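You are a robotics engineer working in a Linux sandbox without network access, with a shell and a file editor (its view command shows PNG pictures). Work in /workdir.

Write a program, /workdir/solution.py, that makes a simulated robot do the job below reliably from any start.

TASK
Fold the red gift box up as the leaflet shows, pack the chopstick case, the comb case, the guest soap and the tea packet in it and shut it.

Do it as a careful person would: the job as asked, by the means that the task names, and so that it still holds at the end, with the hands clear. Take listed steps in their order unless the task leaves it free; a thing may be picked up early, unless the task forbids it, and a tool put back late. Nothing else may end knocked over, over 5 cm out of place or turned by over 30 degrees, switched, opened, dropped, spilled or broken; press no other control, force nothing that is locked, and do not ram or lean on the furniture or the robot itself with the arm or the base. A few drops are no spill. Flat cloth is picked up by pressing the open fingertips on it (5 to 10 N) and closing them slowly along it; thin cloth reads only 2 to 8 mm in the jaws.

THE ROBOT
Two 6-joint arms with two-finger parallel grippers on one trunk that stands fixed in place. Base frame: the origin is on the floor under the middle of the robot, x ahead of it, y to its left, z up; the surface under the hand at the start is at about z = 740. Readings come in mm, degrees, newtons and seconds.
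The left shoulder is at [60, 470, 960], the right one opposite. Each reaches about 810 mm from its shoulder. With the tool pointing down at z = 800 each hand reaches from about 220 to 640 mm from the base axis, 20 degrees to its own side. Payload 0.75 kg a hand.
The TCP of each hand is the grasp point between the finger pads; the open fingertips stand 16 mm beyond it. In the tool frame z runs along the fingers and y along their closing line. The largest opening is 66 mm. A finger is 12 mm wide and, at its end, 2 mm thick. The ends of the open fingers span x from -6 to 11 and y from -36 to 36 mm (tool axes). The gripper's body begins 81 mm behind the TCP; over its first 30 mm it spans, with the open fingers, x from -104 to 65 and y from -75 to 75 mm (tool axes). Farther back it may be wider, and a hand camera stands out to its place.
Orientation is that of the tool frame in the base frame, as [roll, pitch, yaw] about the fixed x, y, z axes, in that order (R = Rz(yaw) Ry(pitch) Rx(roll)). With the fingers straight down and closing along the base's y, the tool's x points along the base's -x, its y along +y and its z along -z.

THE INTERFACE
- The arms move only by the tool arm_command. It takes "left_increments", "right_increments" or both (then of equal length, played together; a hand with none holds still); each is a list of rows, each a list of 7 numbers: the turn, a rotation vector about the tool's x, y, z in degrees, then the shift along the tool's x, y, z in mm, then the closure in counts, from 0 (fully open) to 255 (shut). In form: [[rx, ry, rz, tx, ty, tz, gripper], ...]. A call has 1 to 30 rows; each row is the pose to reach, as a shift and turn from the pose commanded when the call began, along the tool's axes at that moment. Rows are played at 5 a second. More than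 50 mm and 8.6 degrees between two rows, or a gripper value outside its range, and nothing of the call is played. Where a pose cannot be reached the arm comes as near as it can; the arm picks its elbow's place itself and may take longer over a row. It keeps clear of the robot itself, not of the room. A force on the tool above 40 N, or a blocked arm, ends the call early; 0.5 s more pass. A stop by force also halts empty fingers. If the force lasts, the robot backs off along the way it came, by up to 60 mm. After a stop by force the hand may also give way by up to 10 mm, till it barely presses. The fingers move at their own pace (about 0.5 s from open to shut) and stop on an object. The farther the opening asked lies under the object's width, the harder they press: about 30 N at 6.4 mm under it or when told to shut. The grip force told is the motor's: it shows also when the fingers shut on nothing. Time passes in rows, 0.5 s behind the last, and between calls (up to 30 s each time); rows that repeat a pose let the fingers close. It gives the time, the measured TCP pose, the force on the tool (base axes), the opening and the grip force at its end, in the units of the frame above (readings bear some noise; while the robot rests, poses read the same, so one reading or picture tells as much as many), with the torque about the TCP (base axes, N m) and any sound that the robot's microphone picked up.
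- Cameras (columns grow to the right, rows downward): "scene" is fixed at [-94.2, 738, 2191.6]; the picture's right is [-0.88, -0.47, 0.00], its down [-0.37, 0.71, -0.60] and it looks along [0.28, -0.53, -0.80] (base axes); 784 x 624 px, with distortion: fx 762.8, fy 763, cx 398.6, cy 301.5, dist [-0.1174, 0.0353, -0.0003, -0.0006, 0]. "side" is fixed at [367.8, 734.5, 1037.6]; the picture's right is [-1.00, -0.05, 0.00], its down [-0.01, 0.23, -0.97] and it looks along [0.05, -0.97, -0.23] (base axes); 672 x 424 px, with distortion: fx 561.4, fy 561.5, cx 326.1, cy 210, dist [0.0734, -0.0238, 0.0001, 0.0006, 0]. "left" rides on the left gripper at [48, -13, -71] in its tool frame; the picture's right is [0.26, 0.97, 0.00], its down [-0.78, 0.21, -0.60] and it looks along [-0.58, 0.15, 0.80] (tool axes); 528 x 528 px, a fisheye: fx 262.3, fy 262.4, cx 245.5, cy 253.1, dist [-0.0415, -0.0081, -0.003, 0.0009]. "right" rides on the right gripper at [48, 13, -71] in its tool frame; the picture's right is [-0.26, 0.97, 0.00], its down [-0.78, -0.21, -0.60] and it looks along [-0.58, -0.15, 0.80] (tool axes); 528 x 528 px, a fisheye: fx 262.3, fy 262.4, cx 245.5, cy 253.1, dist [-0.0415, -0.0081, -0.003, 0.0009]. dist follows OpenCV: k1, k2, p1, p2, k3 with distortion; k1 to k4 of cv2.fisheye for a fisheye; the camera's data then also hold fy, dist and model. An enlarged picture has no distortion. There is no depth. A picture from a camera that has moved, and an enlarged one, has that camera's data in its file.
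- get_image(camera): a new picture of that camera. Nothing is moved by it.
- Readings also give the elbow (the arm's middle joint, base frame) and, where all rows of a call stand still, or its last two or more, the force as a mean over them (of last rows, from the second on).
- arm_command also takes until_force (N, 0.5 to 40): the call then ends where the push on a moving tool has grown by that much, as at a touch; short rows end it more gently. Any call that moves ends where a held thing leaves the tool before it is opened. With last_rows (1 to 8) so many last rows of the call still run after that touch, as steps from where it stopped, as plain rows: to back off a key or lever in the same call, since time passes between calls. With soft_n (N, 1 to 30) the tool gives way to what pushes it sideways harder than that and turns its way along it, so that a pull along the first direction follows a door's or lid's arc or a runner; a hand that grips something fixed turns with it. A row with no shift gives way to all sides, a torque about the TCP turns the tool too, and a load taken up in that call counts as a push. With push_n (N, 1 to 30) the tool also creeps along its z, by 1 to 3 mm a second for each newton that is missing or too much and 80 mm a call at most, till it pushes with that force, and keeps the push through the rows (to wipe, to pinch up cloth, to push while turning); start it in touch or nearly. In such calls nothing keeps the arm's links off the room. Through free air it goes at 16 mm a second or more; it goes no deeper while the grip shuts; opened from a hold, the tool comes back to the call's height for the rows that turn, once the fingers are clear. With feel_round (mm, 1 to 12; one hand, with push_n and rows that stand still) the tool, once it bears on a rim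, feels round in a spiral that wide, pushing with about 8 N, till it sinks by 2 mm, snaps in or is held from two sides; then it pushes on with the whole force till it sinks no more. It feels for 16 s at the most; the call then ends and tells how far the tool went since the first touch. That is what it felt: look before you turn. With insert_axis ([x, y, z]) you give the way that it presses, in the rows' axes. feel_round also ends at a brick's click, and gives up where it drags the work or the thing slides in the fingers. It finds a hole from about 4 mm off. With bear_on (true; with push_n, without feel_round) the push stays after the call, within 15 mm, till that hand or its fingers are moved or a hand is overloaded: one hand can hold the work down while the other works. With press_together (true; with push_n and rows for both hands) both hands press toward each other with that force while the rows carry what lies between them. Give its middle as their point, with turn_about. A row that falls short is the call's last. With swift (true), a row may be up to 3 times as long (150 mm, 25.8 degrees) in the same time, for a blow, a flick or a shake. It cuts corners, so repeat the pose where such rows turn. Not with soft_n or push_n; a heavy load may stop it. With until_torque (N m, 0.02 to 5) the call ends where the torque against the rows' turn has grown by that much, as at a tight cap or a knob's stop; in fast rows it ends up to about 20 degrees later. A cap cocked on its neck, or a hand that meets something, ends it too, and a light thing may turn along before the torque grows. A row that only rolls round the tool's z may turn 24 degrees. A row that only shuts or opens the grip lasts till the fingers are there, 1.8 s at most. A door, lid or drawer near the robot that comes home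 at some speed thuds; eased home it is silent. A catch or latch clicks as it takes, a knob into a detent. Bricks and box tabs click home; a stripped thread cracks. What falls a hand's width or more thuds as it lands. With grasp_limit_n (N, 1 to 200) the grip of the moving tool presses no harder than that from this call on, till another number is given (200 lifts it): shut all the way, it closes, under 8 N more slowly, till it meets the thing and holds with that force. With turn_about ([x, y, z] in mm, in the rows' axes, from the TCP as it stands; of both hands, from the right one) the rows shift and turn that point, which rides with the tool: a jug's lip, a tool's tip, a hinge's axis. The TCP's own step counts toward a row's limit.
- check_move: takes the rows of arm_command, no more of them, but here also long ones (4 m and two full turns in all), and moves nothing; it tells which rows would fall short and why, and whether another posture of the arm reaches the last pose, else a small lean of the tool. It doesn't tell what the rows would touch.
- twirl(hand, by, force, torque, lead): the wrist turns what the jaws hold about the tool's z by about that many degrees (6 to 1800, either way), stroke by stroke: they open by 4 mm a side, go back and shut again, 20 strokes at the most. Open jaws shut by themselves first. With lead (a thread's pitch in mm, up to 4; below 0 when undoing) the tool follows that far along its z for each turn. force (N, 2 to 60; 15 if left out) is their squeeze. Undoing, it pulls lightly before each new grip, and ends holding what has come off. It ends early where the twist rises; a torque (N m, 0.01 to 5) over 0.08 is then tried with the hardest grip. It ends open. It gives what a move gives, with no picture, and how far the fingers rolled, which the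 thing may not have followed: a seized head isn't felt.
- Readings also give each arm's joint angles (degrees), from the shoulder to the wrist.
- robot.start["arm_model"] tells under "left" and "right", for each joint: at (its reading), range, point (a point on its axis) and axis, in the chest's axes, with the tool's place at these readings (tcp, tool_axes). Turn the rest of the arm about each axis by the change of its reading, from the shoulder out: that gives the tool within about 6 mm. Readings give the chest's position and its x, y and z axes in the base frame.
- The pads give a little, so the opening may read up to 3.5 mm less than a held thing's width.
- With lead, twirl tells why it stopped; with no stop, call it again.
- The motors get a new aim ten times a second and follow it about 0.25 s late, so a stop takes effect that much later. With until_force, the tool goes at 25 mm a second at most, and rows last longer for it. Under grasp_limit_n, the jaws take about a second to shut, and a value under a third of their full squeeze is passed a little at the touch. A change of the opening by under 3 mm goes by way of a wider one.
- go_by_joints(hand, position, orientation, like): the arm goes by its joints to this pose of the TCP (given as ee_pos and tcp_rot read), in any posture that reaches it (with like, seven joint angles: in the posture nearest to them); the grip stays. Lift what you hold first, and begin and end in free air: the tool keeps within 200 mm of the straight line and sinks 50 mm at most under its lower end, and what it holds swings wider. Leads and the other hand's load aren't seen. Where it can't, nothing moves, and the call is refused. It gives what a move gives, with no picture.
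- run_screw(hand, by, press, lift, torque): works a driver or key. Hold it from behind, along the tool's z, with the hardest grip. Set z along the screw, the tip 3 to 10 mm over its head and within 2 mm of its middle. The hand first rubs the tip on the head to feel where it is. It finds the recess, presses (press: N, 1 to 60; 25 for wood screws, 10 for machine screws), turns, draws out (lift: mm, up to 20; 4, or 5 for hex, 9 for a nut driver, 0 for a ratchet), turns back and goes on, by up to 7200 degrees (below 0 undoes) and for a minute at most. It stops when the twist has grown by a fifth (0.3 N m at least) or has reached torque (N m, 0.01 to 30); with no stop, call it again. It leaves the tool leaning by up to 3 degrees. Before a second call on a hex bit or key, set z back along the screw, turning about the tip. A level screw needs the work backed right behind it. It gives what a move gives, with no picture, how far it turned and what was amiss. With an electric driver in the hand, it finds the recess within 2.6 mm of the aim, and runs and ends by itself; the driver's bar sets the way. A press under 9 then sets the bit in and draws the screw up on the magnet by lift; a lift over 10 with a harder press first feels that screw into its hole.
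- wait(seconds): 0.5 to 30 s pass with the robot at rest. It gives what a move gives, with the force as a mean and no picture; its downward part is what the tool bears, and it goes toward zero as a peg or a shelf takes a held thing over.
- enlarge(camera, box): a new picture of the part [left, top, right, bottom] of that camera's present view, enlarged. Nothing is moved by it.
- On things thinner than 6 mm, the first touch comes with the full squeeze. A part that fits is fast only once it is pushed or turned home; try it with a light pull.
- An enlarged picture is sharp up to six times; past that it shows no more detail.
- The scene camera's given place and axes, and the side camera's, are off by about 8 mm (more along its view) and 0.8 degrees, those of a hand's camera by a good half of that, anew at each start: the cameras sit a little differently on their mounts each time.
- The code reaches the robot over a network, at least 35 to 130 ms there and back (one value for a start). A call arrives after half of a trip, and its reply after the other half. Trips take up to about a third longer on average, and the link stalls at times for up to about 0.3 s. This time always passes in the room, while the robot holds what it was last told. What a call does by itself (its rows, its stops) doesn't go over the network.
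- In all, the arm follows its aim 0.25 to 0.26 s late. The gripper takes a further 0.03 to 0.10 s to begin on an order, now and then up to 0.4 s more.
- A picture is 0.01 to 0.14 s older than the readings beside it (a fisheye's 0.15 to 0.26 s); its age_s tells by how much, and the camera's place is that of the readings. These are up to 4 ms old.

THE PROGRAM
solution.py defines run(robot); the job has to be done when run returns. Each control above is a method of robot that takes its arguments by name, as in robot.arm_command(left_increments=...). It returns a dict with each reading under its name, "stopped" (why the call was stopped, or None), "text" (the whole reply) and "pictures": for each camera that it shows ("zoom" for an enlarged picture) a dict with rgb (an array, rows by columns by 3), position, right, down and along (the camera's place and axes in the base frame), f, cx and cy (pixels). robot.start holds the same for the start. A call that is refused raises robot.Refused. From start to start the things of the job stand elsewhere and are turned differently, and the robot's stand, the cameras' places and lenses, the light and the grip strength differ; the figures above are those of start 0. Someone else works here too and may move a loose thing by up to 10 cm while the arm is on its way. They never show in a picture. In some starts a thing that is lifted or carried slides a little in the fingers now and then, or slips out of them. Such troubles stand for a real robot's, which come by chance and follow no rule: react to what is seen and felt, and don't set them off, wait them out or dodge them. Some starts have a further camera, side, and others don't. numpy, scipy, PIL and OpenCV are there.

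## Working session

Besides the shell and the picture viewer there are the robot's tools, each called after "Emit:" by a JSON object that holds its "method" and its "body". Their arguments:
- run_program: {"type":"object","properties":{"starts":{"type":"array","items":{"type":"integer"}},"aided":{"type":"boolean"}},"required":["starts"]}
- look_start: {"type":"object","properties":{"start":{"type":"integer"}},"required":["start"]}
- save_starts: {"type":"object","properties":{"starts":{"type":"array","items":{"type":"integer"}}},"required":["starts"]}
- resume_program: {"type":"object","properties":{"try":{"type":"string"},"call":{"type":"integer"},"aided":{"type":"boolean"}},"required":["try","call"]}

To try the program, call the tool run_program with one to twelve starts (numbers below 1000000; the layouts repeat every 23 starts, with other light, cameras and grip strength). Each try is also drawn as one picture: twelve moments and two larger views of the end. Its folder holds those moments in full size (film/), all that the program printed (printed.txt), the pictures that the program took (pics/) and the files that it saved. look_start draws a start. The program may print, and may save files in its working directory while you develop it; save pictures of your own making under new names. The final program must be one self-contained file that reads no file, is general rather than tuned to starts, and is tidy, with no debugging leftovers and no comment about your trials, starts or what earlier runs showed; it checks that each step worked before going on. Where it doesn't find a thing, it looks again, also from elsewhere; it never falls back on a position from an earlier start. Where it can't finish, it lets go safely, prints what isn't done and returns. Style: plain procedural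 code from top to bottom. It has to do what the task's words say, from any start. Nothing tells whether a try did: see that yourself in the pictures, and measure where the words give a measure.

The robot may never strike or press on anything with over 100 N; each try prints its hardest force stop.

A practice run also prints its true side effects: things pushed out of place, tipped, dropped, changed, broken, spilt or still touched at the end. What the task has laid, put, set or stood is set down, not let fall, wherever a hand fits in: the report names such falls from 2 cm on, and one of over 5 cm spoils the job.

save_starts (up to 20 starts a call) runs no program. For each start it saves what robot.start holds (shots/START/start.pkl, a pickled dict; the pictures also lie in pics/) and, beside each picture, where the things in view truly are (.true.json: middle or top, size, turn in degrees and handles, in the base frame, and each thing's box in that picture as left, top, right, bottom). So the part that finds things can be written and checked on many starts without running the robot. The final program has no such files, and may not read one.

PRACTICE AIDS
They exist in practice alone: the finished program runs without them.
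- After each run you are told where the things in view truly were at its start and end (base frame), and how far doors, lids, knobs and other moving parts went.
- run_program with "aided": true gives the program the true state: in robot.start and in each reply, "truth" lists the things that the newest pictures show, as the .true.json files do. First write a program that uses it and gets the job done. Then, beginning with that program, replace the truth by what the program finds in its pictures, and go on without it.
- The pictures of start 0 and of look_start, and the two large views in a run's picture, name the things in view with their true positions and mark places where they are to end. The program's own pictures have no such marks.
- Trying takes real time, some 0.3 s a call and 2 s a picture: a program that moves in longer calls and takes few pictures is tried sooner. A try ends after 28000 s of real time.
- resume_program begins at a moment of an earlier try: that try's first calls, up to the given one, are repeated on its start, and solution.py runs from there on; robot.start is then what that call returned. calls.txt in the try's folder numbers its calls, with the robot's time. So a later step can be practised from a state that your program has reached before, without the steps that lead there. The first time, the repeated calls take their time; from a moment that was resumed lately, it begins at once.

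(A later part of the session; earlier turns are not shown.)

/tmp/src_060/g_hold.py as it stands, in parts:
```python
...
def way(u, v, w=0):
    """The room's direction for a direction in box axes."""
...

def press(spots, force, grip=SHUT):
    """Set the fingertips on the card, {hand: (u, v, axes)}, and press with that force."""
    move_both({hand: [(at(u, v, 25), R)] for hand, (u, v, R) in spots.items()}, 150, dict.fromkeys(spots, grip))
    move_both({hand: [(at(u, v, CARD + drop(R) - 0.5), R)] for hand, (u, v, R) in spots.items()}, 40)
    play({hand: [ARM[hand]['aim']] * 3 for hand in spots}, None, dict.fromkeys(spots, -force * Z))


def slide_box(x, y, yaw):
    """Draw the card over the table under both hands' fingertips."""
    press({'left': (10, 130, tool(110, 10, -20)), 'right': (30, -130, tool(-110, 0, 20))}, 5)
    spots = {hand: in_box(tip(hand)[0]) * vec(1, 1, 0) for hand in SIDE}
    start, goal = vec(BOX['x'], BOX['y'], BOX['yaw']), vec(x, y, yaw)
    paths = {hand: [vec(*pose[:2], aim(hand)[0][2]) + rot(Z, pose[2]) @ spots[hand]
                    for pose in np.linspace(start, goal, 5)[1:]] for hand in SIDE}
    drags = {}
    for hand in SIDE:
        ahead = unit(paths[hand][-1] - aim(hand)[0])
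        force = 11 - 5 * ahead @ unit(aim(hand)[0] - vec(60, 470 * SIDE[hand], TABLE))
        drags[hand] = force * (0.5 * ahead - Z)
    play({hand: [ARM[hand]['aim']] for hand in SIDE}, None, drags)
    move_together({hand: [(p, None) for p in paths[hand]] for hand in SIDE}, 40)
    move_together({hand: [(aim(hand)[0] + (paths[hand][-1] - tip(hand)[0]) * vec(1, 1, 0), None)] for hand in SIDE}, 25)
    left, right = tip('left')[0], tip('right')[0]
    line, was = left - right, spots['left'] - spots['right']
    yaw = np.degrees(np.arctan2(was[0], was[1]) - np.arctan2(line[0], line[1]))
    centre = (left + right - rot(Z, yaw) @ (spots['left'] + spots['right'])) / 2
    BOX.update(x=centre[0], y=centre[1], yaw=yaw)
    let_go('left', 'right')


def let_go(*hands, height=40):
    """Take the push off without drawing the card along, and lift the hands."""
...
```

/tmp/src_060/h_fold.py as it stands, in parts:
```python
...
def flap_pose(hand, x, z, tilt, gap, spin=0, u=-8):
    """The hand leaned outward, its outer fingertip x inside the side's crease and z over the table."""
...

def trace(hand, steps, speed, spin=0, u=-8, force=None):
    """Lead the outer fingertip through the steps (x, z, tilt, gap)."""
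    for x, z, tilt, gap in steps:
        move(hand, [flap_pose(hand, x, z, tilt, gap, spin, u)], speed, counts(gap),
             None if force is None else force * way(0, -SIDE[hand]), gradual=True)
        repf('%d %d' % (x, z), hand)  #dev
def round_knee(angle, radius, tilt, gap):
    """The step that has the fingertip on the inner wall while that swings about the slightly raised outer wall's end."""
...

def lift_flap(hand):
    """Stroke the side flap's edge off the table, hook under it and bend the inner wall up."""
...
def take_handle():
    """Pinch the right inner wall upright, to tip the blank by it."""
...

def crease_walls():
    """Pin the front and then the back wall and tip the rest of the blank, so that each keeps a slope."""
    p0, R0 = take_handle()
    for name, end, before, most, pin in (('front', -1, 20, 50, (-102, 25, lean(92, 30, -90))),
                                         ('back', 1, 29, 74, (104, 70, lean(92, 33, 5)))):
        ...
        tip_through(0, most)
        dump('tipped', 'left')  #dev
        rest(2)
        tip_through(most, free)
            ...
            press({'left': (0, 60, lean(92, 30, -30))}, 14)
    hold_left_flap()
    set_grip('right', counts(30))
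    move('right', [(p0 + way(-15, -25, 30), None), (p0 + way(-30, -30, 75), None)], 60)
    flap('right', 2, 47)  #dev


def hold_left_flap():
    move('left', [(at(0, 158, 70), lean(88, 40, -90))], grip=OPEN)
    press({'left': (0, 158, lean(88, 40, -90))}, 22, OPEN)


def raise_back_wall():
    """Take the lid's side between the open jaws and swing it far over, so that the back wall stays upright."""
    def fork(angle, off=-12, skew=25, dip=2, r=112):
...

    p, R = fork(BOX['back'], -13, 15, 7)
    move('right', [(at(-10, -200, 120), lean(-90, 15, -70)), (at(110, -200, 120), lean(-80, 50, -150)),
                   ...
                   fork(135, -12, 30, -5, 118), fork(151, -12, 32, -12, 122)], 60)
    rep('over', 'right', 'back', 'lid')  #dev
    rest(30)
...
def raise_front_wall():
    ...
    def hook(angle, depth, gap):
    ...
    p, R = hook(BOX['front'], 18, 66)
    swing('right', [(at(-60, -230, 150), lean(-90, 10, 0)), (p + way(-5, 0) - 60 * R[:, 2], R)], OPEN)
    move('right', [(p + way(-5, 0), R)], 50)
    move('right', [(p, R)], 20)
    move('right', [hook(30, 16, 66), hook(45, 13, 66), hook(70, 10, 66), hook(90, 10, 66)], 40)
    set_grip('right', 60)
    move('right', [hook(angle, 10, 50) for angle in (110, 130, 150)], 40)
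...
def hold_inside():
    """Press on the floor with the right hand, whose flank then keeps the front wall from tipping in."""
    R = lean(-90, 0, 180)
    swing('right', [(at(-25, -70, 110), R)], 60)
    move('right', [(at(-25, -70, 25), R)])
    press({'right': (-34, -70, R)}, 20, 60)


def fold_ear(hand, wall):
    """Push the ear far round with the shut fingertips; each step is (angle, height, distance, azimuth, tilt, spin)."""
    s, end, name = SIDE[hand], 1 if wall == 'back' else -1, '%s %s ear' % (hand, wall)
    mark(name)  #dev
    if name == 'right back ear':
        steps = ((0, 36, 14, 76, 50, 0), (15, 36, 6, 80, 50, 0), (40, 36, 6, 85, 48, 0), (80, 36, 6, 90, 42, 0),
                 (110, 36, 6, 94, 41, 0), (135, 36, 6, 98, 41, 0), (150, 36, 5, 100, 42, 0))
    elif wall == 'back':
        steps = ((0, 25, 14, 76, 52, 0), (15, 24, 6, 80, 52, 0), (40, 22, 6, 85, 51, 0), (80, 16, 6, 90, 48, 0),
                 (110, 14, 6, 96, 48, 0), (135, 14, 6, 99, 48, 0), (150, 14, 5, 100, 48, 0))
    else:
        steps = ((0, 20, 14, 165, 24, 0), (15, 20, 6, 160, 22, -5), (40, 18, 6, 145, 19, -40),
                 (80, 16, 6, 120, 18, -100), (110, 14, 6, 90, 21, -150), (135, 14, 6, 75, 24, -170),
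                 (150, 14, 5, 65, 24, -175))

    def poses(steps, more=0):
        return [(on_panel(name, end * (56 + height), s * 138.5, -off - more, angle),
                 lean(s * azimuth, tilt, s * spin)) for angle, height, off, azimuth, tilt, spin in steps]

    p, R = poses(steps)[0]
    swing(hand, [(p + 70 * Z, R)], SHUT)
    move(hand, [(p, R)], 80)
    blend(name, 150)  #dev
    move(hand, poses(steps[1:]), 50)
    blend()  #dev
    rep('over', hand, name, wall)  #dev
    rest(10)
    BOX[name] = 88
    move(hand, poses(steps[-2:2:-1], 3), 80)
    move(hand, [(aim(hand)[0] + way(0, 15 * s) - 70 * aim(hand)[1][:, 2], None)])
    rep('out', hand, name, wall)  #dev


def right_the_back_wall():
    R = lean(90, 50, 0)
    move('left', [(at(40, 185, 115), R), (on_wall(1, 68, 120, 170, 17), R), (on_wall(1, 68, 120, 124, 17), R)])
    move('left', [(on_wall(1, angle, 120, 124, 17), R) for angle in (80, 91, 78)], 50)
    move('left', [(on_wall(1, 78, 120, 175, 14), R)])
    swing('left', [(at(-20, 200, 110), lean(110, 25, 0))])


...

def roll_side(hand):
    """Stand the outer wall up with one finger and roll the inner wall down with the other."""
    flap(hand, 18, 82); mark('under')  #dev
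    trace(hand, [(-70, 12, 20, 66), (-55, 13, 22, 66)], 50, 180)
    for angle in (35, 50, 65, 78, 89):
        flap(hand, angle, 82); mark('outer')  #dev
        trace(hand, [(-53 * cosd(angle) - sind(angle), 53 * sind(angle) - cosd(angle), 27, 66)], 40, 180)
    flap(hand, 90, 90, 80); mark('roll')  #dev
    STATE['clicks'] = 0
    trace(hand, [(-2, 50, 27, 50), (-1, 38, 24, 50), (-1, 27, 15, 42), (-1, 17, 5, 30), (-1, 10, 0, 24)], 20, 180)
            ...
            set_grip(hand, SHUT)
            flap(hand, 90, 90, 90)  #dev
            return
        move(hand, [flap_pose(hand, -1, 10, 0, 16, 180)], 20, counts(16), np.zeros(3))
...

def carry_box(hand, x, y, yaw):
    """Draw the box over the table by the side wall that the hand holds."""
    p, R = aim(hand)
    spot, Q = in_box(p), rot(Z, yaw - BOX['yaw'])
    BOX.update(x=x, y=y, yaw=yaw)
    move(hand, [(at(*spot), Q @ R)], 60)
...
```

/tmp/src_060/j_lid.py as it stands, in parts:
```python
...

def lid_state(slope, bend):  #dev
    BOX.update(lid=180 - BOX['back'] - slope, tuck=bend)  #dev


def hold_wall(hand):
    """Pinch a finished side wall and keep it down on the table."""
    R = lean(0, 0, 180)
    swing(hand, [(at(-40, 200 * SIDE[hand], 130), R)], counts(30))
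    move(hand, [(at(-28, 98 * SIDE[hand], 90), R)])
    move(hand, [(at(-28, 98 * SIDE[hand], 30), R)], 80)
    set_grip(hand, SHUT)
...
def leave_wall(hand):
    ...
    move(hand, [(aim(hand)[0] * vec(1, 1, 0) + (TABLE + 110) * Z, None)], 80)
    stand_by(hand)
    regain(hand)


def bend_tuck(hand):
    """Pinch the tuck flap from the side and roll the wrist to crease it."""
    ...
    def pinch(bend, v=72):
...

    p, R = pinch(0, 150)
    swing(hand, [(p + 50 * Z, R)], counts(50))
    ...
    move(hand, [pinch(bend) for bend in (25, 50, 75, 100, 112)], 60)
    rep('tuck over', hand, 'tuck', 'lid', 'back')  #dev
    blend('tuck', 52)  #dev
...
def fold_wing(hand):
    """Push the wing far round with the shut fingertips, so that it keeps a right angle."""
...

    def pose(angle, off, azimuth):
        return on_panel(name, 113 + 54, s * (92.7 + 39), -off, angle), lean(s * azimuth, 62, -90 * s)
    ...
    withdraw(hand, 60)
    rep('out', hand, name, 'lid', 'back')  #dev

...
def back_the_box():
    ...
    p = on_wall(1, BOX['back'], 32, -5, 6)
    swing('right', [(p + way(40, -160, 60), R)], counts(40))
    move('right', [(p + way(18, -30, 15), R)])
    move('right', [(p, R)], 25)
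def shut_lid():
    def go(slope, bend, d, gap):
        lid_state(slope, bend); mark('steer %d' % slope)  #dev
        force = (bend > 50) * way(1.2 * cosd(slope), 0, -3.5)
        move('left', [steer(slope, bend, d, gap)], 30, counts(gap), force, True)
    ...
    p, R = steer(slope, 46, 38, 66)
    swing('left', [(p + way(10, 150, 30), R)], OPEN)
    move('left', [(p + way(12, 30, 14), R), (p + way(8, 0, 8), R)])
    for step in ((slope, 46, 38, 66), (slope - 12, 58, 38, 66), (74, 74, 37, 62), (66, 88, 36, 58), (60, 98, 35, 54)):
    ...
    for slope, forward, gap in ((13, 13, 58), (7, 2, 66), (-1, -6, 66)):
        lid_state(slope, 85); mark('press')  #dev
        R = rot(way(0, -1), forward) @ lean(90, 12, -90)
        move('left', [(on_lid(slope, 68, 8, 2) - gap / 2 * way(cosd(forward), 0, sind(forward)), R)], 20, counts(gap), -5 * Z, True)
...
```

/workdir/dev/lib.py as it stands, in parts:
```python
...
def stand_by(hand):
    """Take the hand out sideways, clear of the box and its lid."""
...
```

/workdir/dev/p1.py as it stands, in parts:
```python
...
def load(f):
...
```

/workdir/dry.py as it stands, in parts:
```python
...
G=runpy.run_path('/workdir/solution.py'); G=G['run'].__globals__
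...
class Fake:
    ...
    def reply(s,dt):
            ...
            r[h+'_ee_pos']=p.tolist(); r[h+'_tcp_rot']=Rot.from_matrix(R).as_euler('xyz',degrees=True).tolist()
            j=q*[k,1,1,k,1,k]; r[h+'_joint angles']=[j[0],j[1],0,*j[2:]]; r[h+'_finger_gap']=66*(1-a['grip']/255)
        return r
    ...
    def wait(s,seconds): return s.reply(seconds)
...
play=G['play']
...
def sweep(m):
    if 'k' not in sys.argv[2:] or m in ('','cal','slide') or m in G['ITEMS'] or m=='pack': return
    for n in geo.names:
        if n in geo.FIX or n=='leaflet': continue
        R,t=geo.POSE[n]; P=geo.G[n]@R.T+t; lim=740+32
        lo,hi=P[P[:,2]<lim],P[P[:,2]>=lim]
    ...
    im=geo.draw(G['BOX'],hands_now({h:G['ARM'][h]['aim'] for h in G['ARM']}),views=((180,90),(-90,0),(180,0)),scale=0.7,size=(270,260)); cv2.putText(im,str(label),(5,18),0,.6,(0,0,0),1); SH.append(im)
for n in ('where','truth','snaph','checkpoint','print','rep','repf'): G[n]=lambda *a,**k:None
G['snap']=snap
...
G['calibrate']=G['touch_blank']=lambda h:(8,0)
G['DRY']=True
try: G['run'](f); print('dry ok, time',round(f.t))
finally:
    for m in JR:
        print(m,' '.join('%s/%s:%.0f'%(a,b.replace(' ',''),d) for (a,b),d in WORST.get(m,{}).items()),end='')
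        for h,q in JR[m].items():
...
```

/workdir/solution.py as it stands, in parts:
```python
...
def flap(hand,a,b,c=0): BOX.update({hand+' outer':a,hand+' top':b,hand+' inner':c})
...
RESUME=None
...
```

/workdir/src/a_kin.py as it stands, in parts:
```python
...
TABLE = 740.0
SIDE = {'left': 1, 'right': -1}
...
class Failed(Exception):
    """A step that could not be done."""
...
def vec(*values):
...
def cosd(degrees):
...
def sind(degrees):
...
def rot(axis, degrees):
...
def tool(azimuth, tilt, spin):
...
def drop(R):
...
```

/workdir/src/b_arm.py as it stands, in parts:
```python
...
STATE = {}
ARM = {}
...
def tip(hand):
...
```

```bash
cd /workdir; python3 - <<'EOF'
def sub(f,a,b):
    s=open(f).read(); assert s.count(a)==1,(f,a,s.count(a)); open(f,'w').write(s.replace(a,b))
def between(f,a,b,new):
    s=open(f).read(); i=s.index(a); j=s.index(b,i) if b else len(s); open(f,'w').write(s[:i]+new+s[j:])
f='src/g_hold.py'
between(f,'def press(','    drags = {}','''def press(spots, force, grip=SHUT):
    """Set the fingertips on the card, {hand: (u, v, axes)}, and press with that force."""
    for hand, (u, v, R) in spots.items():
        travel(hand, at(u, v, 30), R, grip)
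    move_both({hand: [(at(u, v, CARD + drop(R) - 0.5), R)] for hand, (u, v, R) in spots.items()}, 40)
    play({hand: [ARM[hand]['aim']] * 3 for hand in spots}, None, dict.fromkeys(spots, -force * Z))


def slide_path(goal):
    """Places of the blank from here to the goal; it comes away from the leaflet before it has turned far."""
    places = np.linspace(box_place(), goal, 6)
    places[:, 0] = np.minimum(places[:, 0], np.interp(range(6), (0, 2), places[[0, -1], 0]))
    return places


def slide_spot(hand, places):
    """Where and how a hand can press on the blank in all those places: u, v, axes."""
    s = SIDE[hand]
    spots = [(20 - 10 * s, s * v, tool(110 * s, tilt + 5 * s, -20 * s)) for tilt in (5, 17, 30) for v in (130, 160, 190)]
    return max(spots, key=lambda spot: min(4, *[ease(hand, vec(x, y, TABLE) + rot(Z, yaw) @ vec(*spot[:2], 0), spot[2])
                                                for x, y, yaw in places]))


def slide_box(goal):
    """Draw the card over the table under both hands' fingertips."""
    places = slide_path(goal)
    press({hand: slide_spot(hand, places) for hand in SIDE}, 5)
    spots = {hand: in_box(tip(hand)[0]) * vec(1, 1, 0) for hand in SIDE}
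    paths = {hand: [vec(x, y, aim(hand)[0][2]) + rot(Z, yaw) @ spots[hand] for x, y, yaw in places[1:]] for hand in SIDE}
''')
f='src/h_fold.py'
sub(f,'''def trace(hand, steps, speed, spin=0, u=-8, force=None):
    """Lead the outer fingertip through the steps (x, z, tilt, gap)."""''','''def trace(hand, steps, speed, spin=0, u=-8, force=None):
    """Lead the outer fingertip through the steps (x, z, tilt, gap), with a force (inward, downward)."""''')
sub(f,"None if force is None else force * way(0, -SIDE[hand]), gradual=True)","None if force is None else way(0, -SIDE[hand] * force[0], -force[1]), gradual=True)")
between(f,'def lift_flap(','def crease_walls','''def shape_flap(hand, outer, top, inner):
    BOX.update({hand + ' outer': outer, hand + ' top': top, hand + ' inner': inner})


def lift_flap(hand):
    """Stroke the side flap's edge off the table, hook under it and bend the inner wall up, so that it stays raised."""
    travel(hand, *flap_pose(hand, -140, 50, 3, 66), OPEN)
    for tilt, reach, force in ((3, -115.3, (8, 4)), (28, -113.3, (4, 2))):
        level = 1.3 * (tilt > 3)
        move(hand, [flap_pose(hand, -127, 8 + level, tilt, 66, 0, -2)])
        trace(hand, [(-125, level - 2, tilt, 66)], 30, u=-2)
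        trace(hand, [(reach, level - 1.5, tilt, 66)], 15, force=force)
        if tilt == 3:
            trace(hand, [(reach, 6, tilt, 66)], 15, force=(8, 0))
            trace(hand, [(-126, 6, tilt, 66)], 30, force=(0, 0))
    for step, force in (((-113, 8, 24, 66), 3), ((-112, 18, 16, 66), 3), ((-109, 30, 9, 66), 2), ((-103, 42, 6, 66), 1),
                        ((-95, 52, 6, 66), 0), ((-84, 61, 6, 60), 0), ((-70, 64, 6, 50), 0)):
        shape_flap(hand, 8, step[1], 0)  #dev
        trace(hand, [step], 30, force=(force, 0))
    trace(hand, [round_knee(75, 47, 8, 40), round_knee(95, 44, 8, 36)], 30)
    shape_flap(hand, 2, 32, 10)
    trace(hand, [round_knee(60, 44, 8, 50), (-120, 34, 8, 66), (-125, 70, 8, 66)], 60)


def hook_flap(hand, spin):
    """Get a fingertip behind the raised inner wall and push that up."""
    travel(hand, *flap_pose(hand, -126, 70, 10, 66, spin), OPEN)
    trace(hand, [(-124, 10, 10, 66), (-112, 13, 10, 66), (-102, 26, 10, 66)], 60, spin)
    shape_flap(hand, 2, 75, 10)
    trace(hand, [round_knee(50, 44, 10, 56), round_knee(70, 44, 10, 44)], 45, spin)


''')
sub(f,'''    p0, R0 = take_handle()
''','''    hook_flap('right', 0)
    trace('right', [round_knee(90, 40, 2, 24), (-63.5, 21, 0, 10)], 40, u=0)
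    p0, R0 = at(0, -160, 21), lean(-90, 0, 0)
''')
sub(f,'"""Pin the front and then the back wall and tip the rest of the blank, so that each keeps a slope."""','"""Pin the front and then the back wall and tip the blank by its right inner wall, so that each keeps a slope."""')
sub(f,"(-102, 25, lean(92, 30, -90))","(-102, 25, lean(84, 30, -90))")
sub(f,"        dump('tipped', 'left')  #dev\n","")
sub(f,'''    hold_left_flap()
    set_grip('right', counts(30))
    move('right', [(p0 + way(-15, -25, 30), None), (p0 + way(-30, -30, 75), None)], 60)
    flap('right', 2, 47)  #dev


def hold_left_flap():
    move('left', [(at(0, 158, 70), lean(88, 40, -90))], grip=OPEN)
    press({'left': (0, 158, lean(88, 40, -90))}, 22, OPEN)
''','''    press({'left': (0, 158, lean(88, 40, -90))}, 22, OPEN)
    set_grip('right', counts(30))
    move('right', [(p0 + way(-15, -25, 30), None), (p0 + way(-30, -30, 75), None)], 60)
    shape_flap('right', 2, 32, 10)
''')
between(f,"    p, R = fork(BOX['back'], -13, 15, 7)","    rep('over', 'right', 'back', 'lid')","""    p, R = fork(BOX['back'], -13, np.interp(BOX['back'], (35, 62), (15, 25)), 7)
    travel('right', p + way(0, -70, 40), R, OPEN)
    move('right', [(p + way(0, -70, 0), R)])
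    move('right', [(p, R)], 60)
    set_grip('right', 160)
    steps = ((45, -12, 20), (62,), (80,), (98,), (115, -12, 28, 0), (135, -12, 30, -5, 118), (151, -12, 32, -12, 122))
    move('right', [fork(*step) for step in steps if step[0] > BOX['back']], 60)
""")
sub(f,"    swing('right', [(at(-60, -230, 150), lean(-90, 10, 0)), (p + way(-5, 0) - 60 * R[:, 2], R)], OPEN)\n","    travel('right', p + way(-5, 0) - 60 * R[:, 2], R, OPEN)\n")
sub(f,"    move('right', [hook(30, 16, 66), hook(45, 13, 66), hook(70, 10, 66), hook(90, 10, 66)], 40)\n",
"    move('right', [hook(angle, depth, 66) for angle, depth in ((30, 16), (45, 13), (70, 10), (90, 10))\n                   if angle > BOX['front']], 40)\n")
sub(f,"    swing('right', [(at(-25, -70, 110), R)], 60)\n    move('right', [(at(-25, -70, 25), R)])\n","    travel('right', at(-25, -70, 90), R, 60)\n    move('right', [(at(-25, -70, 30), R)])\n")
between(f,'def fold_ear(','def roll_side','''def fold_ear(hand, wall):
    """Push the ear far round with the shut fingertips, so that it keeps a right angle."""
    s, end, name = SIDE[hand], 1 if wall == 'back' else -1, '%s %s ear' % (hand, wall)
    mark(name)  #dev
    angles = (0, 15, 40, 80, 110, 135, 150)
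    # for each angle: the fingertips' height on the ear, and the hand's azimuth, tilt and spin
    if name == 'right back ear':
        postures = ((36, 76, 50, 0), (36, 80, 50, 0), (36, 85, 48, 0), (36, 90, 42, 0), (36, 94, 41, 0), (36, 98, 41, 0),
                    (36, 100, 42, 0))
    elif wall == 'back':
        postures = ((25, 76, 52, 0), (24, 80, 52, 0), (22, 85, 51, 0), (16, 90, 48, 0), (14, 96, 48, 0), (14, 99, 48, 0),
                    (14, 100, 48, 0))
    else:
        postures = ((20, 165, 24, 0), (20, 160, 22, -5), (18, 145, 19, -40), (16, 120, 18, -100), (14, 90, 21, -150),
                    (14, 75, 24, -170), (14, 65, 24, -175))

    def pose(angle, off):
        height, azimuth, tilt, spin = (np.interp(angle, angles, column) for column in zip(*postures))
        return on_panel(name, end * (56 + height), s * 138.5, -off, angle), lean(s * azimuth, tilt, s * spin)

    p, R = pose(BOX[name], 14)
    travel(hand, p - 60 * R[:, 2], R, SHUT)
    move(hand, [(p, R)], 80)
    path = [pose(angle, 6) for angle in angles[:-1] if angle > BOX[name] + 10] + [pose(150, 5)]
    blend(name, 150)  #dev
    move(hand, path, 50)
    blend()  #dev
    rep('over', hand, name, wall)  #dev
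    rest(10)
    BOX[name] = 88
    move(hand, [pose(angle, 9) for angle in (135, 110, 80)], 80)
    move(hand, [(aim(hand)[0] + way(0, 15 * s) - 70 * aim(hand)[1][:, 2], None)])
    rep('out', hand, name, wall)  #dev


def right_the_wall(wall):
    """Push a wall, which its ear has drawn inward, upright again with the left fingertips."""
    start = min(BOX[wall] - 6, 68)
    if wall == 'back':
        R = lean(90, 50, 0)
        travel('left', on_wall(1, start, 120, 175, 17), R, SHUT)
        move('left', [(on_wall(1, start, 120, 124, 17), R)])
        move('left', [(on_wall(1, angle, 120, 124, 17), R) for angle in (80, 91, 78)], 50)
        move('left', [(on_wall(1, 78, 120, 175, 14), R)])
    else:
        R = lean(160, 22, -30)
        travel('left', on_wall(-1, start, 45, 82, 10) + 60 * Z, R, SHUT)
        move('left', [(on_wall(-1, start, 45, 82, 10), R)])
        move('left', [(on_wall(-1, angle, 45, 82, off), R) for angle, off in ((80, 6), (90, 5), (72, 8))], 50)
        move('left', [(aim('left')[0] + 70 * Z, R)])
    BOX[wall] = 84


def bend_knee(hand):
    """Bend both creases of the wall's top well, and lift the outer wall so that a finger fits under it."""
    def clamp(outer, inner, r=38):
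        return flap_pose(hand, -58 * cosd(outer) - r * cosd(inner), 58 * sind(outer) + r * sind(inner) + 2,
                         90 - inner, 0, 180)

    hook_flap(hand, 180)
    trace(hand, [round_knee(90, 42, 12, 40), round_knee(112, 42, 16, 40), (-31, 34, 25, 32), (-27, 26, 28, 24)], 45, 180)
    rest(3)
    trace(hand, [(-34, 38, 22, 32), round_knee(92, 34, 4, 20)], 50, 180)
    move(hand, [clamp(3, 88)], 30, SHUT, gradual=True)
    repf('shut', hand)  #dev
    move(hand, [clamp(15, 92), clamp(30, 98), clamp(52, 100), clamp(22, 98)], 40)
    set_grip(hand, OPEN)
    shape_flap(hand, 18, 67, 10)
    dump('knee', hand)  #dev


''')
s=open(f).read()
s=s.replace("    flap(hand, 18, 82); mark('under')  #dev\n","    mark('under')  #dev\n").replace("        flap(hand, angle, 82); mark('outer')  #dev\n","        shape_flap(hand, angle, 72, 10); mark('outer')  #dev\n")
s=s.replace("    flap(hand, 90, 90, 80); mark('roll')  #dev\n","    shape_flap(hand, 90, 90, 90)\n    mark('roll')  #dev\n").replace("            flap(hand, 90, 90, 90)  #dev\n","            BOX.update({'%s %s ear' % (hand, wall): 90 for wall in ('front', 'back')})\n")
s=s.replace("def carry_box(hand, x, y, yaw):","def carry_box(hand, place):").replace("rot(Z, yaw - BOX['yaw'])\n    BOX.update(x=x, y=y, yaw=yaw)","rot(Z, place[2] - BOX['yaw'])\n    BOX.update(zip(BOX, place))")
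open(f,'w').write(s)

f='src/j_lid.py'
sub(f,'''    swing(hand, [(at(-40, 200 * SIDE[hand], 130), R)], counts(30))
    move(hand, [(at(-28, 98 * SIDE[hand], 90), R)])
''','''    travel(hand, at(-28, 98 * SIDE[hand], 90), R, counts(30))
''')
sub(f,'''    stand_by(hand)
    regain(hand)
''','''    move(hand, [(at(-40, 170 * SIDE[hand], 140), None)])
''')
between(f,"    p, R = pinch(0, 150)","    rep('tuck over'","""    p, R = pinch(BOX['tuck'], 150)
    travel(hand, p, R, counts(50))
    move(hand, [pinch(BOX['tuck'])], 80)
    set_grip(hand, SHUT)
    path = [pinch(bend) for bend in (25, 50, 75, 100, 112) if bend > BOX['tuck']]
    blend('tuck', 112)  #dev
    move(hand, path, 60)
""")
between(f,"    def pose(angle, off, azimuth):","    rep('out', hand, name, 'lid', 'back')","""    def pose(angle, off):
        azimuth = np.interp(angle, (0, 40, 80, 155), (74, 80, 90, 104))
        return on_panel(name, 113 + 54, s * (92.7 + 39), -off, angle), lean(s * azimuth, 62, -90 * s)

    p, R = pose(BOX[name], 16)
    travel(hand, p - 60 * R[:, 2], R, SHUT)
    move(hand, [(p, R)], 80)
    path = [pose(angle, 4) for angle in (10, 25, 45, 65, 85, 105, 125, 140, 150) if angle > BOX[name]]
    STATE['watch'] = name, 'lid', 'back'  #dev
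    BOX[name] = 88
    follow(hand, path, 50)
    rest(10)
    follow(hand, [pose(135, 10), pose(110, 10), pose(80, 12)], 80)
    withdraw(hand, 60)
""")
sub(f,"    swing('right', [(p + way(40, -160, 60), R)], counts(40))\n","    travel('right', p + way(40, -130, 50), R, counts(40))\n")
sub(f,"    swing('left', [(p + way(10, 150, 30), R)], OPEN)\n","    travel('left', p + way(10, 130, 30), R, OPEN)\n")
sub(f,"        lid_state(slope, bend); mark('steer %d' % slope)  #dev\n","        BOX.update(lid=180 - BOX['back'] - slope, tuck=bend)\n        mark('steer %d' % slope)  #dev\n")
sub(f,"        lid_state(slope, 85); mark('press')  #dev\n","        BOX.update(lid=180 - BOX['back'] - slope, tuck=85)\n        mark('press')  #dev\n")
sub(f,'''def lid_state(slope, bend):  #dev
    BOX.update(lid=180 - BOX['back'] - slope, tuck=bend)  #dev


''','')
EOF
cat > src/i_pack.py <<'EOF'


# ---------------------------------------------------------------- picking and placing

# name: u and v in the box, the height it rests at, the directions that the hand may give it, how far off its middle it is held
PLACES = {'guest soap': (-2, 52, CARD, (180,), 9), 'tea packet': (-2, -52, CARD, (180,), 9),
          'comb case': (1, 0, CARD, (180,), 12), 'chopstick case': (-14, 0, CARD + 18, (90, -90), 0)}


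def seek(name):
    """Look for a thing where it was last seen, and then all over the table."""
    spots = [LYING.pop(name)[:2]] if name in LYING else []
    for x, y in spots + [(360, 200), (540, 130), (360, -400), (540, -400), (540, -200)]:
        hand = 'left' if y > -60 else 'right'
        travel(hand, vec(np.clip(x - 50, 290, 480), y, TABLE + 240), tool(0, 0, 0), OPEN)
        rest()
        place = find_item(name, [take(hand), take('scene')])
        if place is not None:
            LYING[name] = place
            STATE['solid'] = STATE['solid'][distance_to(name, place, STATE['solid']) > 12]
            return
    raise Failed('the %s is not to be seen' % name)


def grip_pose(name, place, flip, along, across=0, skew=0):
    """The hand's pose on a thing that lies at a place; the hand may lean along it and across it, and stand askew."""
    spin = place[2] + flip
    R = rot(Z, spin + skew) @ rot(X, across) @ tool(0, along, 0)
    low = 5 + ITEMS[name][1] / 2 * abs(R[2, 1])
    return vec(*place[:2], TABLE + low) + PLACES[name][4] * vec(cosd(spin), sind(spin), 0), R


def can_reach(hand, name, p, R):
    return (ease(hand, p, R) > 0 and ease(hand, p + 100 * Z, R) > -10 and room(p, R, 66, STATE['solid']) > -4
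            and room(p, R, 66, np.vstack([loose_things(name), ROBOT_PLATE])) > 2)


def hands_by_nearness(name):
    return sorted(SIDE, key=lambda hand: -SIDE[hand] * LYING[name][1])


def packing_plan(name):
    """The hand, its grip on the thing and its way into the box; None if the thing lies too awkwardly."""
    u, v, floor, directions, _ = PLACES[name]
    for along, across, hand, flip, direction in itertools.product(
            (0, 8, 16), (0, -8, 8), hands_by_nearness(name), (0, 180), directions):
        p, R = grip_pose(name, (*at(u, v, 0)[:2], BOX['yaw'] + direction), 0, along, -8 * np.sign(v))
        if ease(hand, p, R) > 0 and can_reach(hand, name, *grip_pose(name, LYING[name], flip, along, across)):
            p = p + floor * Z
            return hand, (flip, along, across), [(at(-40, 0.8 * v, 105), R), (p - 65 * R[:, 2], R), (p, R)]
    return None


def shifting_plan(name, busy):
    """The hand, its grip on the thing and its way to a handy place clear of the busy points; None if there is none."""
    taken = np.vstack([busy, loose_things(name)[:, :2], STATE['solid'][:, :2]])
    taken = np.unique(np.round(taken / 6), axis=0) * 6
    places = sorted((vec(*place) for place in itertools.product(range(280, 521, 20), range(-540, 341, 20), range(0, 360, 30))),
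                    key=lambda place: np.linalg.norm(place[:2] - LYING[name][:2]))
    grips = sorted(itertools.product((0, 180), range(0, 41, 8), (0, -6, 6, -12, 12), (0, -12, 12, -24, 24)),
                   key=lambda grip: grip[1] + 2.5 * abs(grip[2]) + 1.5 * abs(grip[3]))
    for grip, hand in itertools.product(grips, hands_by_nearness(name)):
        if can_reach(hand, name, *grip_pose(name, LYING[name], *grip)):
            for place in places:
                if distance_to(name, place, taken).min() > 18:
                    (p, R), plain = grip_pose(name, place, 0, grip[1]), grip_pose(name, place, 0, 0)
                    if ease(hand, *plain) > 8 and can_reach(hand, name, p, R) and can_reach(hand, name, *plain):
                        return hand, grip, [(p + 40 * Z, R), (p, R)]
            return None
    return None


def holds(hand, name):
    return -5 < STATE['reply'][hand + '_finger_gap'] - ITEMS[name][1] < 6


def still_there(hand, name, grip):
    """Look at a thing from just above it and note where it lies; False if that is not about where it was."""
    before = LYING[name]
    p, R = grip_pose(name, before, *grip)
    travel(hand, p + 100 * Z, R, OPEN)
    regain(hand)
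    rest()
    place = find_item(name, [take(hand)], before)
    if place is None:
        seek(name)
        return False
    place[2] = before[2] + (place[2] - before[2] + 90) % 180 - 90
    LYING[name] = place
    return np.all(np.abs(place - before) < 12)


def carry(hand, name, grip, way_in):
    """Pick a thing up and set it down at the end of the way in; False if it does not stay in the jaws."""
    p, R = grip_pose(name, LYING[name], *grip)
    move(hand, [(p + 35 * Z, R)])
    move(hand, [(p, R)], 40)
    set_grip(hand, SHUT, grasp_limit_n=20)
    rep('took', hand)  #dev
    if not holds(hand, name):
        return False
    STATE['carrying'] = name
    move(hand, [(p + 30 * Z, R)], 40)
    travel(hand, *way_in[0])
    p, R = way_in[-1]
    move(hand, way_in[1:-1] + [(p - 15 * R[:, 2], R)], 80)
    if not holds(hand, name):
        return False
    move(hand, [(p - 4 * Z, R)], 20)
    rep('down', hand)  #dev
    STATE['carrying'] = None
    set_grip(hand, counts(ITEMS[name][1] + 6), grasp_limit_n=200)
    move(hand, way_in[-2::-1], 100)
    spin = np.degrees(np.arctan2(-R[0, 1], R[1, 1]))
    LYING[name] = vec(*p[:2], spin) - PLACES[name][4] * vec(cosd(spin), sind(spin), 0)
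    return True


def transfer(name, make_plan):
    """Move a thing as planned, starting over where it has been moved or has slipped; False if there is no plan."""
    for _ in range(7):
        planned = make_plan()
        print('  plan', name, LYING[name], planned and (planned[:2], planned[2][-1][0]))  #dev
        mark(name)  #dev
        if planned is None:
            return False
        hand, grip, way_in = planned
        if still_there(hand, name, grip):
            try:
                if carry(hand, name, grip, way_in):
                    return True
            except Stopped as stop:
                print('stopped while moving the %s: %s' % (name, stop))
            get_clear(hand)
            seek(name)
    raise Failed('the %s does not stay in the hand' % name)


def patch(x0, x1, y0, y1):
    return np.mgrid[x0:x1 + 1:10, y0:y1 + 1:10].reshape(2, -1).T


def shift(name, busy):
    """Lay a thing in a handy place clear of the busy points."""
    if not transfer(name, lambda: shifting_plan(name, busy)):
        raise Failed('there is no way to take the ' + name)
EOF
cat > src/m_main.py <<'EOF'


# ---------------------------------------------------------------- the job

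# where the box stands for the walls and the left side, for the right side, and for packing and the lid
FIRST_PLACE, SECOND_PLACE, LAST_PLACE = vec(372, -92, 0), vec(420, 40, 0), vec(345, -25, 0)
WALLS = ('front', 'back', 'lid')


def take_bearings():
    choose_park()
    for hand in SIDE:
        jump(hand, PARK[hand], tool(0, 0, 0))
    pictures = calibrate_all()
    calibrated(pictures)  #dev
    for name in ITEMS:
        place = find_item(name, [pictures[k] for k in (0, 9, 10, 11, 20, 21, 22)])
        if place is not None:
            LYING[name] = place
    survey(pictures)
    for name in ITEMS:
        if name not in LYING:
            seek(name)


def clear_the_way():
    """Lay aside what lies on the blank or where the box and the hands will move."""
    swept = [card_points({**BOX, **dict(zip(BOX, place))})[:, :2] for place in slide_path(FIRST_PLACE)]
    busy = np.vstack([*swept, patch(350, 480, 110, 170), patch(345, 395, -355, -305)])
    for name in ITEMS:
        if distance_to(name, LYING[name], busy).min() < 12:
            shift(name, busy)


def place_blank():
    for slack in (1, 1, 1, 1.4, 2):
        look('right')
        if np.all(np.abs(box_place() - FIRST_PLACE) < slack * vec(4, 7, 2.5)):
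            return
        slide_box(FIRST_PLACE)
    raise Failed('the blank does not slide into place')


def raise_right_flap():
    press({'left': (0, 10, tool(90, 35, 10))}, 18)
    look('right')
    achieve('raise the right flap', 'right', lambda: lift_flap('right'), ['right top'], lambda: BOX['right top'] > 18, 4)


def crease():
    achieve('crease the front and back wall', 'right', crease_walls, (*WALLS, 'right top'),
            lambda: BOX['front'] > 13 and BOX['back'] > 20)


def raise_back():
    achieve('raise the back wall', 'right', raise_back_wall, WALLS, lambda: BOX['back'] > 72)


def raise_front():
    achieve('raise the front wall', 'right', raise_front_wall, WALLS, lambda: BOX['front'] > 72)


def fold_an_ear(hand, wall):
    name = '%s %s ear' % (hand, wall)
    achieve('fold the ' + name, hand, lambda: fold_ear(hand, wall), (*WALLS, name), lambda: BOX[name] > 70)


def fold_left_ears():
    hold_inside()
    let_go('left', height=70)
    look('left', *WALLS)
    for wall in ('back', 'front'):
        fold_an_ear('left', wall)
        achieve('stand the %s wall upright' % wall, 'left', lambda: right_the_wall(wall), WALLS, lambda: BOX[wall] > 79)


def raise_left_flap():
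    achieve('raise the left flap', 'left', lambda: lift_flap('left'), ['left top'], lambda: BOX['left top'] > 18, 4)


def lock_left_side():
    bend_knee('left')
    roll_side('left')


def fold_right_ears():
    let_go('right', height=70)
    look('right', 'back', 'lid')
    carry_box('left', SECOND_PLACE)
    look('right', 'back', 'lid')
    for wall in ('back', 'front'):
        fold_an_ear('right', wall)


def lock_right_side():
    bend_knee('right')
    roll_side('right')


def bring_near():
    leave_wall('left')
    look('left', 'back', 'lid')
    carry_box('right', LAST_PLACE)
    leave_wall('right')
    look('right', 'back', 'lid')


def pack_things():
    for name in ITEMS:
        if not transfer(name, lambda: packing_plan(name)):
            shift(name, patch(250, 450, -170, 120))
            if not transfer(name, lambda: packing_plan(name)):
                raise Failed('there is no way to pack the ' + name)
        del LYING[name]
        for hand in SIDE:
            if np.linalg.norm(aim(hand)[0] - vantage_pose(hand)[0]) > 30:
                look(hand, 'back', 'lid')


def fold_tuck():
    hold_wall('right')
    look('left', 'back', 'lid')
    achieve('bend the tuck flap', 'left', lambda: bend_tuck('left'), ('back', 'lid', 'tuck'), lambda: BOX['tuck'] > 38)


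def fold_a_wing(hand):
    name = hand + ' wing'
    achieve('fold the ' + name, hand, lambda: fold_wing(hand), ('back', 'lid', name), lambda: BOX[name] > 76)


def fold_left_wing():
    fold_a_wing('left')


def fold_right_wing():
    hold_wall('left')
    leave_wall('right')
    look('right', 'back', 'lid')
    fold_a_wing('right')


def close_box():
    leave_wall('left')
    look('left', 'back', 'lid')
    shut_lid()
    look('right', 'back', 'lid')
    rest(20)
    look('left', 'back', 'lid')
    if BOX['back'] + BOX['lid'] < 174:
        raise Failed('the lid does not stay shut')


JOB = (take_bearings, clear_the_way, place_blank, raise_right_flap, crease, raise_back, raise_front, fold_left_ears,
       raise_left_flap, lock_left_side, fold_right_ears, lock_right_side, bring_near, pack_things, fold_tuck,
       fold_left_wing, fold_right_wing, close_box)
EOF
cat > dev/devtools.py <<'EOF'


# ---- dev only
import pickle, json, os, time
np.set_printoptions(precision=1, suppress=True, linewidth=200)
OVERRIDE=True
def short(n): return n.replace('left ','L').replace('right ','R').replace(' ','')
class Counting:
    def __init__(s, robot): s.r=robot; s.n=0; s.start=robot.start; s.Refused=robot.Refused; s.truth={}; s.log=[]; s.eat(robot.start)
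    def eat(s, r):
        for t in r.get('truth') or []:
            o=s.truth.get(t['name'])
            if o and 'centre' in t and 'now' not in t:
                d=np.linalg.norm(np.subtract(o['centre'],t['centre']))
                if t['name']!='red gift box' and d>4 and not STATE.get('carrying'): print('  MOVED',s.n,t['name'],o['centre'],o.get('yaw'),'->',t['centre'],t.get('yaw'))
                if t['name']=='red gift box' and (d>5 or abs(t['yaw']-o['yaw'])>2 or t['tilt']>2) and not STATE.get('mark','').startswith(('crease ','place_blank')): print('  BOXMOVED',s.n,STATE.get('mark'),o['centre'],o['yaw']+90,'->',t['centre'],t['yaw']+90,t['tilt'])
            s.truth[t['name'].replace('red gift box ','').replace(' wall','').replace('lid wing','wing').replace(' flap','')]=dict(t,n=s.n)
    def __getattr__(s, k):
        f=getattr(s.r,k)
        def g(**kw):
            s.n+=1; r=f(**kw); s.eat(r)
            if 'left_force' in r:
                old=STATE['reply']; STATE['reply']=r
                with open('log.pkl','ab') as fh: pickle.dump((s.n,k,{h:dict(sent=ARM[h]['sent'],aim=ARM[h]['aim'],heading=ARM[h]['heading'],q=read_joints(h),F=r[h+'_force'],T=r[h+'_ft_torque'],gap=r[h+'_finger_gap']) for h in SIDE}),fh)
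                STATE['reply']=old
            if r.get('stopped'): print('STOPPED', s.n, r['stopped'])
            for l in r['text'].split('\n'):
                if 'sound' in l or 'heard' in l or 'click' in l or 'short' in l: print('  TEXT', s.n, l)
            return r
        return g
def tbox():
    b=STATE['robot'].truth.get('red gift box'); return vec(*b['centre'][:2],b['yaw']+90) if b else np.full(3,np.nan)
def truth(label='', names=None):
    R=STATE['robot']; T=R.truth; b=T.get('red gift box')
    s=' '.join('%s=%.0f%s'%(short(n),t['now'],'' if t['n']>=R.n-1 else '?') for n,t in sorted(T.items()) if 'now' in t and (abs(t['now'])>1.5))
    print('[%d %.0fs] %s |'%(R.n,STATE['reply']['clock'],label), b and (b['centre'],b['yaw']+90,b['tilt']), s)
def checkpoint(name):
    R=STATE['robot']
    pickle.dump(dict(ARM=ARM,BOX=BOX,LYING=LYING,PARK=PARK,STATE={k:v for k,v in STATE.items() if k not in ('robot','reply')},n=R.n,truth=R.truth,start={'pictures':R.start['pictures']}),open('cp_%s.pkl'%name,'wb')); print('CHECKPOINT',name,R.n)
def restore(robot,path):
    d=pickle.load(open(path,'rb')); R=Counting(robot); begin(R); R.n=d['n']; R.truth=d['truth']; R.start=d['start']; r=STATE['reply']
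    [ARM[h].update(d['ARM'][h]) for h in SIDE]; BOX.update(d['BOX']); LYING.update(d['LYING']); PARK.update(d['PARK']); STATE.update(d['STATE']); STATE['robot']=R
    STATE['reply']=r if 'left_force' in r else R.wait(seconds=0.5)
def ang(name): return STATE['robot'].truth.get(name,{}).get('now')
def blend(name=None,to=None): STATE['blend']=name and (name,BOX.get(name,0),to)
def dry_clicks():
    if 'DRY' in globals(): STATE['clicks']=2
def packed(pics):
    out=[]
    for p in pics:
        p={a:b for a,b in p.items() if a not in ('red','green','evidence','colours')}; p['rgb']=cv2.imencode('.png',p['rgb'],[cv2.IMWRITE_PNG_COMPRESSION,1])[1]; out.append(p)
    return out
def save(kind,pics,**k):
    R=STATE['robot']
    pickle.dump(dict(mark=STATE.get('phase'),pics=packed(pics),BOX=dict(BOX),LYING=dict(LYING),truth=R.truth,n=R.n,frame=STATE.get('frame'),q={h:read_joints(h) for h in SIDE},ARM={h:{k:ARM[h].get(k) for k in ('offset','shift','mount','grip')} for h in SIDE},**k),open('%s_%04d.pkl'%(kind,R.n),'wb'))
def dump(label,hand=None):
    if 'DRY' in globals(): return
    save('dump',[zoom(at(30,0,50),270)]+([take(hand)] if hand else [take('scene'),take('left'),take('right')]),label=label); truth(label)
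def calibrated(pictures):
    STATE['frame']=box_place()-tbox(); print('frame',STATE['frame'],'views',[len(ARM[h]['views']) for h in SIDE],'park',PARK['left'])
    for h in SIDE: print('  ',h,ARM[h]['offset'],ARM[h]['shift'])
    pickle.dump({h:ARM[h]['blind'] for h in SIDE},open('blind.pkl','wb')); save('survey',pictures)
def looked(pictures,loose,before,x,agreed):
    R=STATE['robot']; T=R.truth; b=dict(zip(BOX,x)); save('dump',pictures,label='look',loose=loose,before=before,x=x)
    fresh=lambda n: n in T and T[n]['n']>=R.n-3
    print('[%d %.0fs] look %s n%d/%d'%(R.n,STATE['reply']['clock'],pictures[-1]['camera'],agreed.sum(),len(agreed)),x[:3],'err',x[:3]-tbox()-STATE['frame'],' '.join('%s %.0f/%s'%(short(n),b[n],'%.0f'%T[n]['now'] if fresh(n) else '?') for n in BOX if n in loose or (fresh(n) and abs(T[n]['now']-b[n])>6)))
    for n in loose:
        if OVERRIDE and fresh(n) and abs(T[n]['now']-BOX[n])>6 and 'top' not in n: print('  OVERRIDE',n); BOX[n]=T[n]['now']
def found_item(name,pictures,score,ratio,place):
    t=STATE['robot'].truth.get(name); e=place-vec(*t['centre'][:2],t['yaw'])-STATE['frame'] if t else np.zeros(3); e[2]=(e[2]+90)%180-90; e[:2]=e[:2]@rot(Z,place[2])[:2,:2]
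    print('  [%d] find %s %d pics %.2f %.2f'%(STATE['robot'].n,name,len(pictures),score,ratio),place,'err',e)
    if len(pictures)<4: save('item',pictures,name=name,place=place)
def travelled(hand,p,least,rows):
    if least>=3: (_print if 'DRY' in globals() else print)('  TRAVEL',STATE['robot'].n,STATE.get('mark'),hand,in_box(p),'lack %.0f'%least,rows and len(rows))
_print=print
def print(*a,**k):
    if 'DRY' in globals(): return
    with open('dev.txt','a') as f: _print(*a,file=f,**k)
def mark(name): STATE['mark']=name
def boot(robot):
    if RESUME: restore(robot,RESUME)
    else: begin(Counting(robot))
def rep(l,hand,*names):
    T=STATE['robot'].truth; b=T.get('red gift box',dict(centre=0,yaw=0,tilt=0)); r=STATE['reply']
    print('  [%d] %s'%(STATE['robot'].n,l),in_box(tip(hand)[0]),'F',rot(Z,-BOX['yaw'])@r[hand+'_force'],' '.join('%s=%s%s'%(short(n),ang(n),'' if T.get(n,{}).get('n',0)>=STATE['robot'].n else '?') for n in names),b['centre'],b['yaw']+90,b['tilt'],'gap',r[hand+'_finger_gap'])
def repf(l,hand): rep(l,hand,*[hand+' '+n for n in ('outer','top','inner')])
def phase(name):
    """checkpoint; True if the phase is to be run"""
    global SKIP
    if SKIP and name!=SKIP: return False
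    if not SKIP and 'DRY' not in globals() and name!='take_bearings': checkpoint(name)
    SKIP=None; mark(name); STATE['phase']=name; return True
EOF
cat > dev/y2.py <<'EOF'
def run(robot):
    import traceback
    boot(robot)
    try:
        for step in JOB:
            if phase(step.__name__): step()
        _print('DONE', round(STATE['reply']['clock']),'cpu',round(time.process_time()))
    except Exception as e:
        if 'DRY' in globals(): raise
        print(traceback.format_exc()); _print('FAILED in', STATE['phase'], STATE['robot'].n, repr(e)[:200])
        dump('failed')
EOF
python3 - <<'EOF'
s=open('/workdir/dry.py').read()
i=s.index("for n in ('where'"); j=s.index("G['DRY']=True")
s=s[:i]+'''for n in ('truth','checkpoint','rep','repf','calibrated'): G[n]=lambda *a,**k:None
G['snap']=snap
G['take']=G['zoom']=lambda *c:None
G['locate']=lambda *a:True
TH={t['name']:t for t in f.start['truth']}
for fn in glob.glob(f'/workdir/shots/{start}/pics/*.true.json'): TH.update({t['name']:t for t in json.load(open(fn))['things']})
def cal():
    b=TH['red gift box']; G['BOX'].update(x=b['centre'][0],y=b['centre'][1],yaw=b['yaw']+90); return [None]*23
G['calibrate_all']=cal
G['find_item']=lambda n,p,near=None: G['LYING'][n].copy() if n in G['LYING'] else np.array([*TH[n]['centre'][:2],TH[n]['yaw']],float)
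def survey(p):
    dy=50*(max(TH[n]['centre'][1] for n in G['ITEMS'] if n in TH)>255)
    P=[(x+r*np.cos(a),295+dy+r*np.sin(a),z) for x in (325,415) for r in (20,) for a in np.arange(0,6.28,.4) for z in range(748,830,12)]
    P+=[(x,y+dy,z) for x in range(518,568,12) for y in range(214,406,6) for z in range(748,892,12)]
    P+=[(655+(z-740)*0.3,y,z) for y in range(-290,200,8) for z in range(748,970,12)]+[(x,-625,z) for x in range(236,780,8) for z in range(748,970,12)]
    G['STATE']['solid']=np.array(P,float)
    if dy:
        for n in ('post1','post2','board'): geo.put(n,np.eye(3),np.array([0,dy,0.]))
G['survey']=survey
G['holds']=lambda *a:True
tr=G['transfer']
def transfer(name,mp):
    def m():
        r=mp(); print('   plan',G['STATE']['phase'],name,G['LYING'][name],r and (r[:2],r[2][-1][0])) if not r or G['STATE']['phase']!='pack_things' or r[1]!=(0,0,0) and r[1]!=(180,0,0) else 0; return r
    return tr(name,m)
G['transfer']=transfer
if 'p' in sys.argv[2:]:
    def jumpto(): G['BOX'].update(x=345,y=-25,yaw=0,front=85,back=85,**{h+' '+n:90 for h in G['SIDE'] for n in ('outer','top','inner','front ear','back ear')})
    def place1(): G['slide_box'](G['FIRST_PLACE']); [G['look'](h) for h in G['SIDE']]; jumpto(); [G['look'](h) for h in G['SIDE']]
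    G['JOB']=(G['take_bearings'],G['clear_the_way'],place1,G['pack_things'])
'''+s[j:]
s=s.replace("r[h+'_finger_gap']=66*(1-a['grip']/255)","r[h+'_finger_gap']=G['ITEMS'][G['STATE']['carrying']][1] if G['STATE']['carrying'] else 66*(1-a['grip']/255)")
s=s.replace("if 'k' not in sys.argv[2:] or m in ('','cal','slide')","if 'k' not in sys.argv[2:] or m in ('','take_bearings','place_blank')").replace("lim=740+32","lim=740+24")
s=s.replace("print('dry ok, time',round(f.t))","import time; print('dry ok, time',round(f.t),'cpu',round(time.process_time()))")
s=s.replace("        print(m,' '.join(","        if 'p' in sys.argv[2:] and not any(d<2 and b not in G['PANELS'] and b!='table' for (a,b),d in WORST.get(m,{}).items()): continue\n        print(m,' '.join(")
open('/workdir/dry.py','w').write(s)
EOF
python3 build.py dev/y2.py && time python3 dry.py 9 k
```

```text
   plan clear_the_way chopstick case [322. 215. -45.] (('left', (0, 0, 0, 0)), array([320., 220., 745.]))
   plan pack_things guest soap [538. 106.  88.] (('left', (180, 0, 8)), array([334. ,  27. , 749.3]))
  TRAVEL 296 guest soap left [-40.   41.6 105. ] lack 36 23
  TRAVEL 341 chopstick case left [-40.   0. 105.] lack 4 21
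DONE 932 cpu 28
dry ok, time 932 cpu 28
chopstick case Lfp/post1:-1 Lrail/post1:10 Lrail/lid:5
place_blank 
raise_right_flap 
crease 
crease front Lrail/plate:15  !! right PITCH 24 STEP 19
crease back   !! right SH 60 PITCH 20 STEP 27  !! left SH 60
raise_back Rrail/table:17
raise_front Rrail/plate:10
fold_left_ears 
left back ear Lwrist/board:3 Ldummy/board:-2 Lstrut/board:1 Lrail/table:16 Lrail/board:13  !! left PITCH 24
left front ear Lfish/plate:17
raise_left_flap 
lock_left_side 
under 
outer   !! right SPIN 164
roll Lrail/Rrail:8
fold_right_ears Lrail/Rrail:18
right back ear Rstrut/rightwing:2
right front ear   !! right PITCH 26
lock_right_side   !! right SPIN 168
bring_near Rrail/lid:-10 Rrail/rightwing:-10 Rwrist/lid:-17 Rwrist/tuck:-13 Rfish/lid:-22 Rwrist/rightwing:1 Rfish/rightwing:-11
guest soap   !! left SH 63 ELBOW 30
tea packet 
comb case   !! right PITCH 22
fold_tuck Ldummy/post2:2
fold_left_wing Lrail/board:-4
fold_right_wing Lfish/leftwing:3
close_box Lfish/leftwing:3 Lrail/board:20  !! left SH 62
steer 96   !! left SH 61
steer 84 
steer 74 
steer 66 
steer 60 
steer 50 
steer 40 
steer 30 
steer 18 
press 
real	0m28.116s
user	0m27.932s
sys	0m0.152s
```

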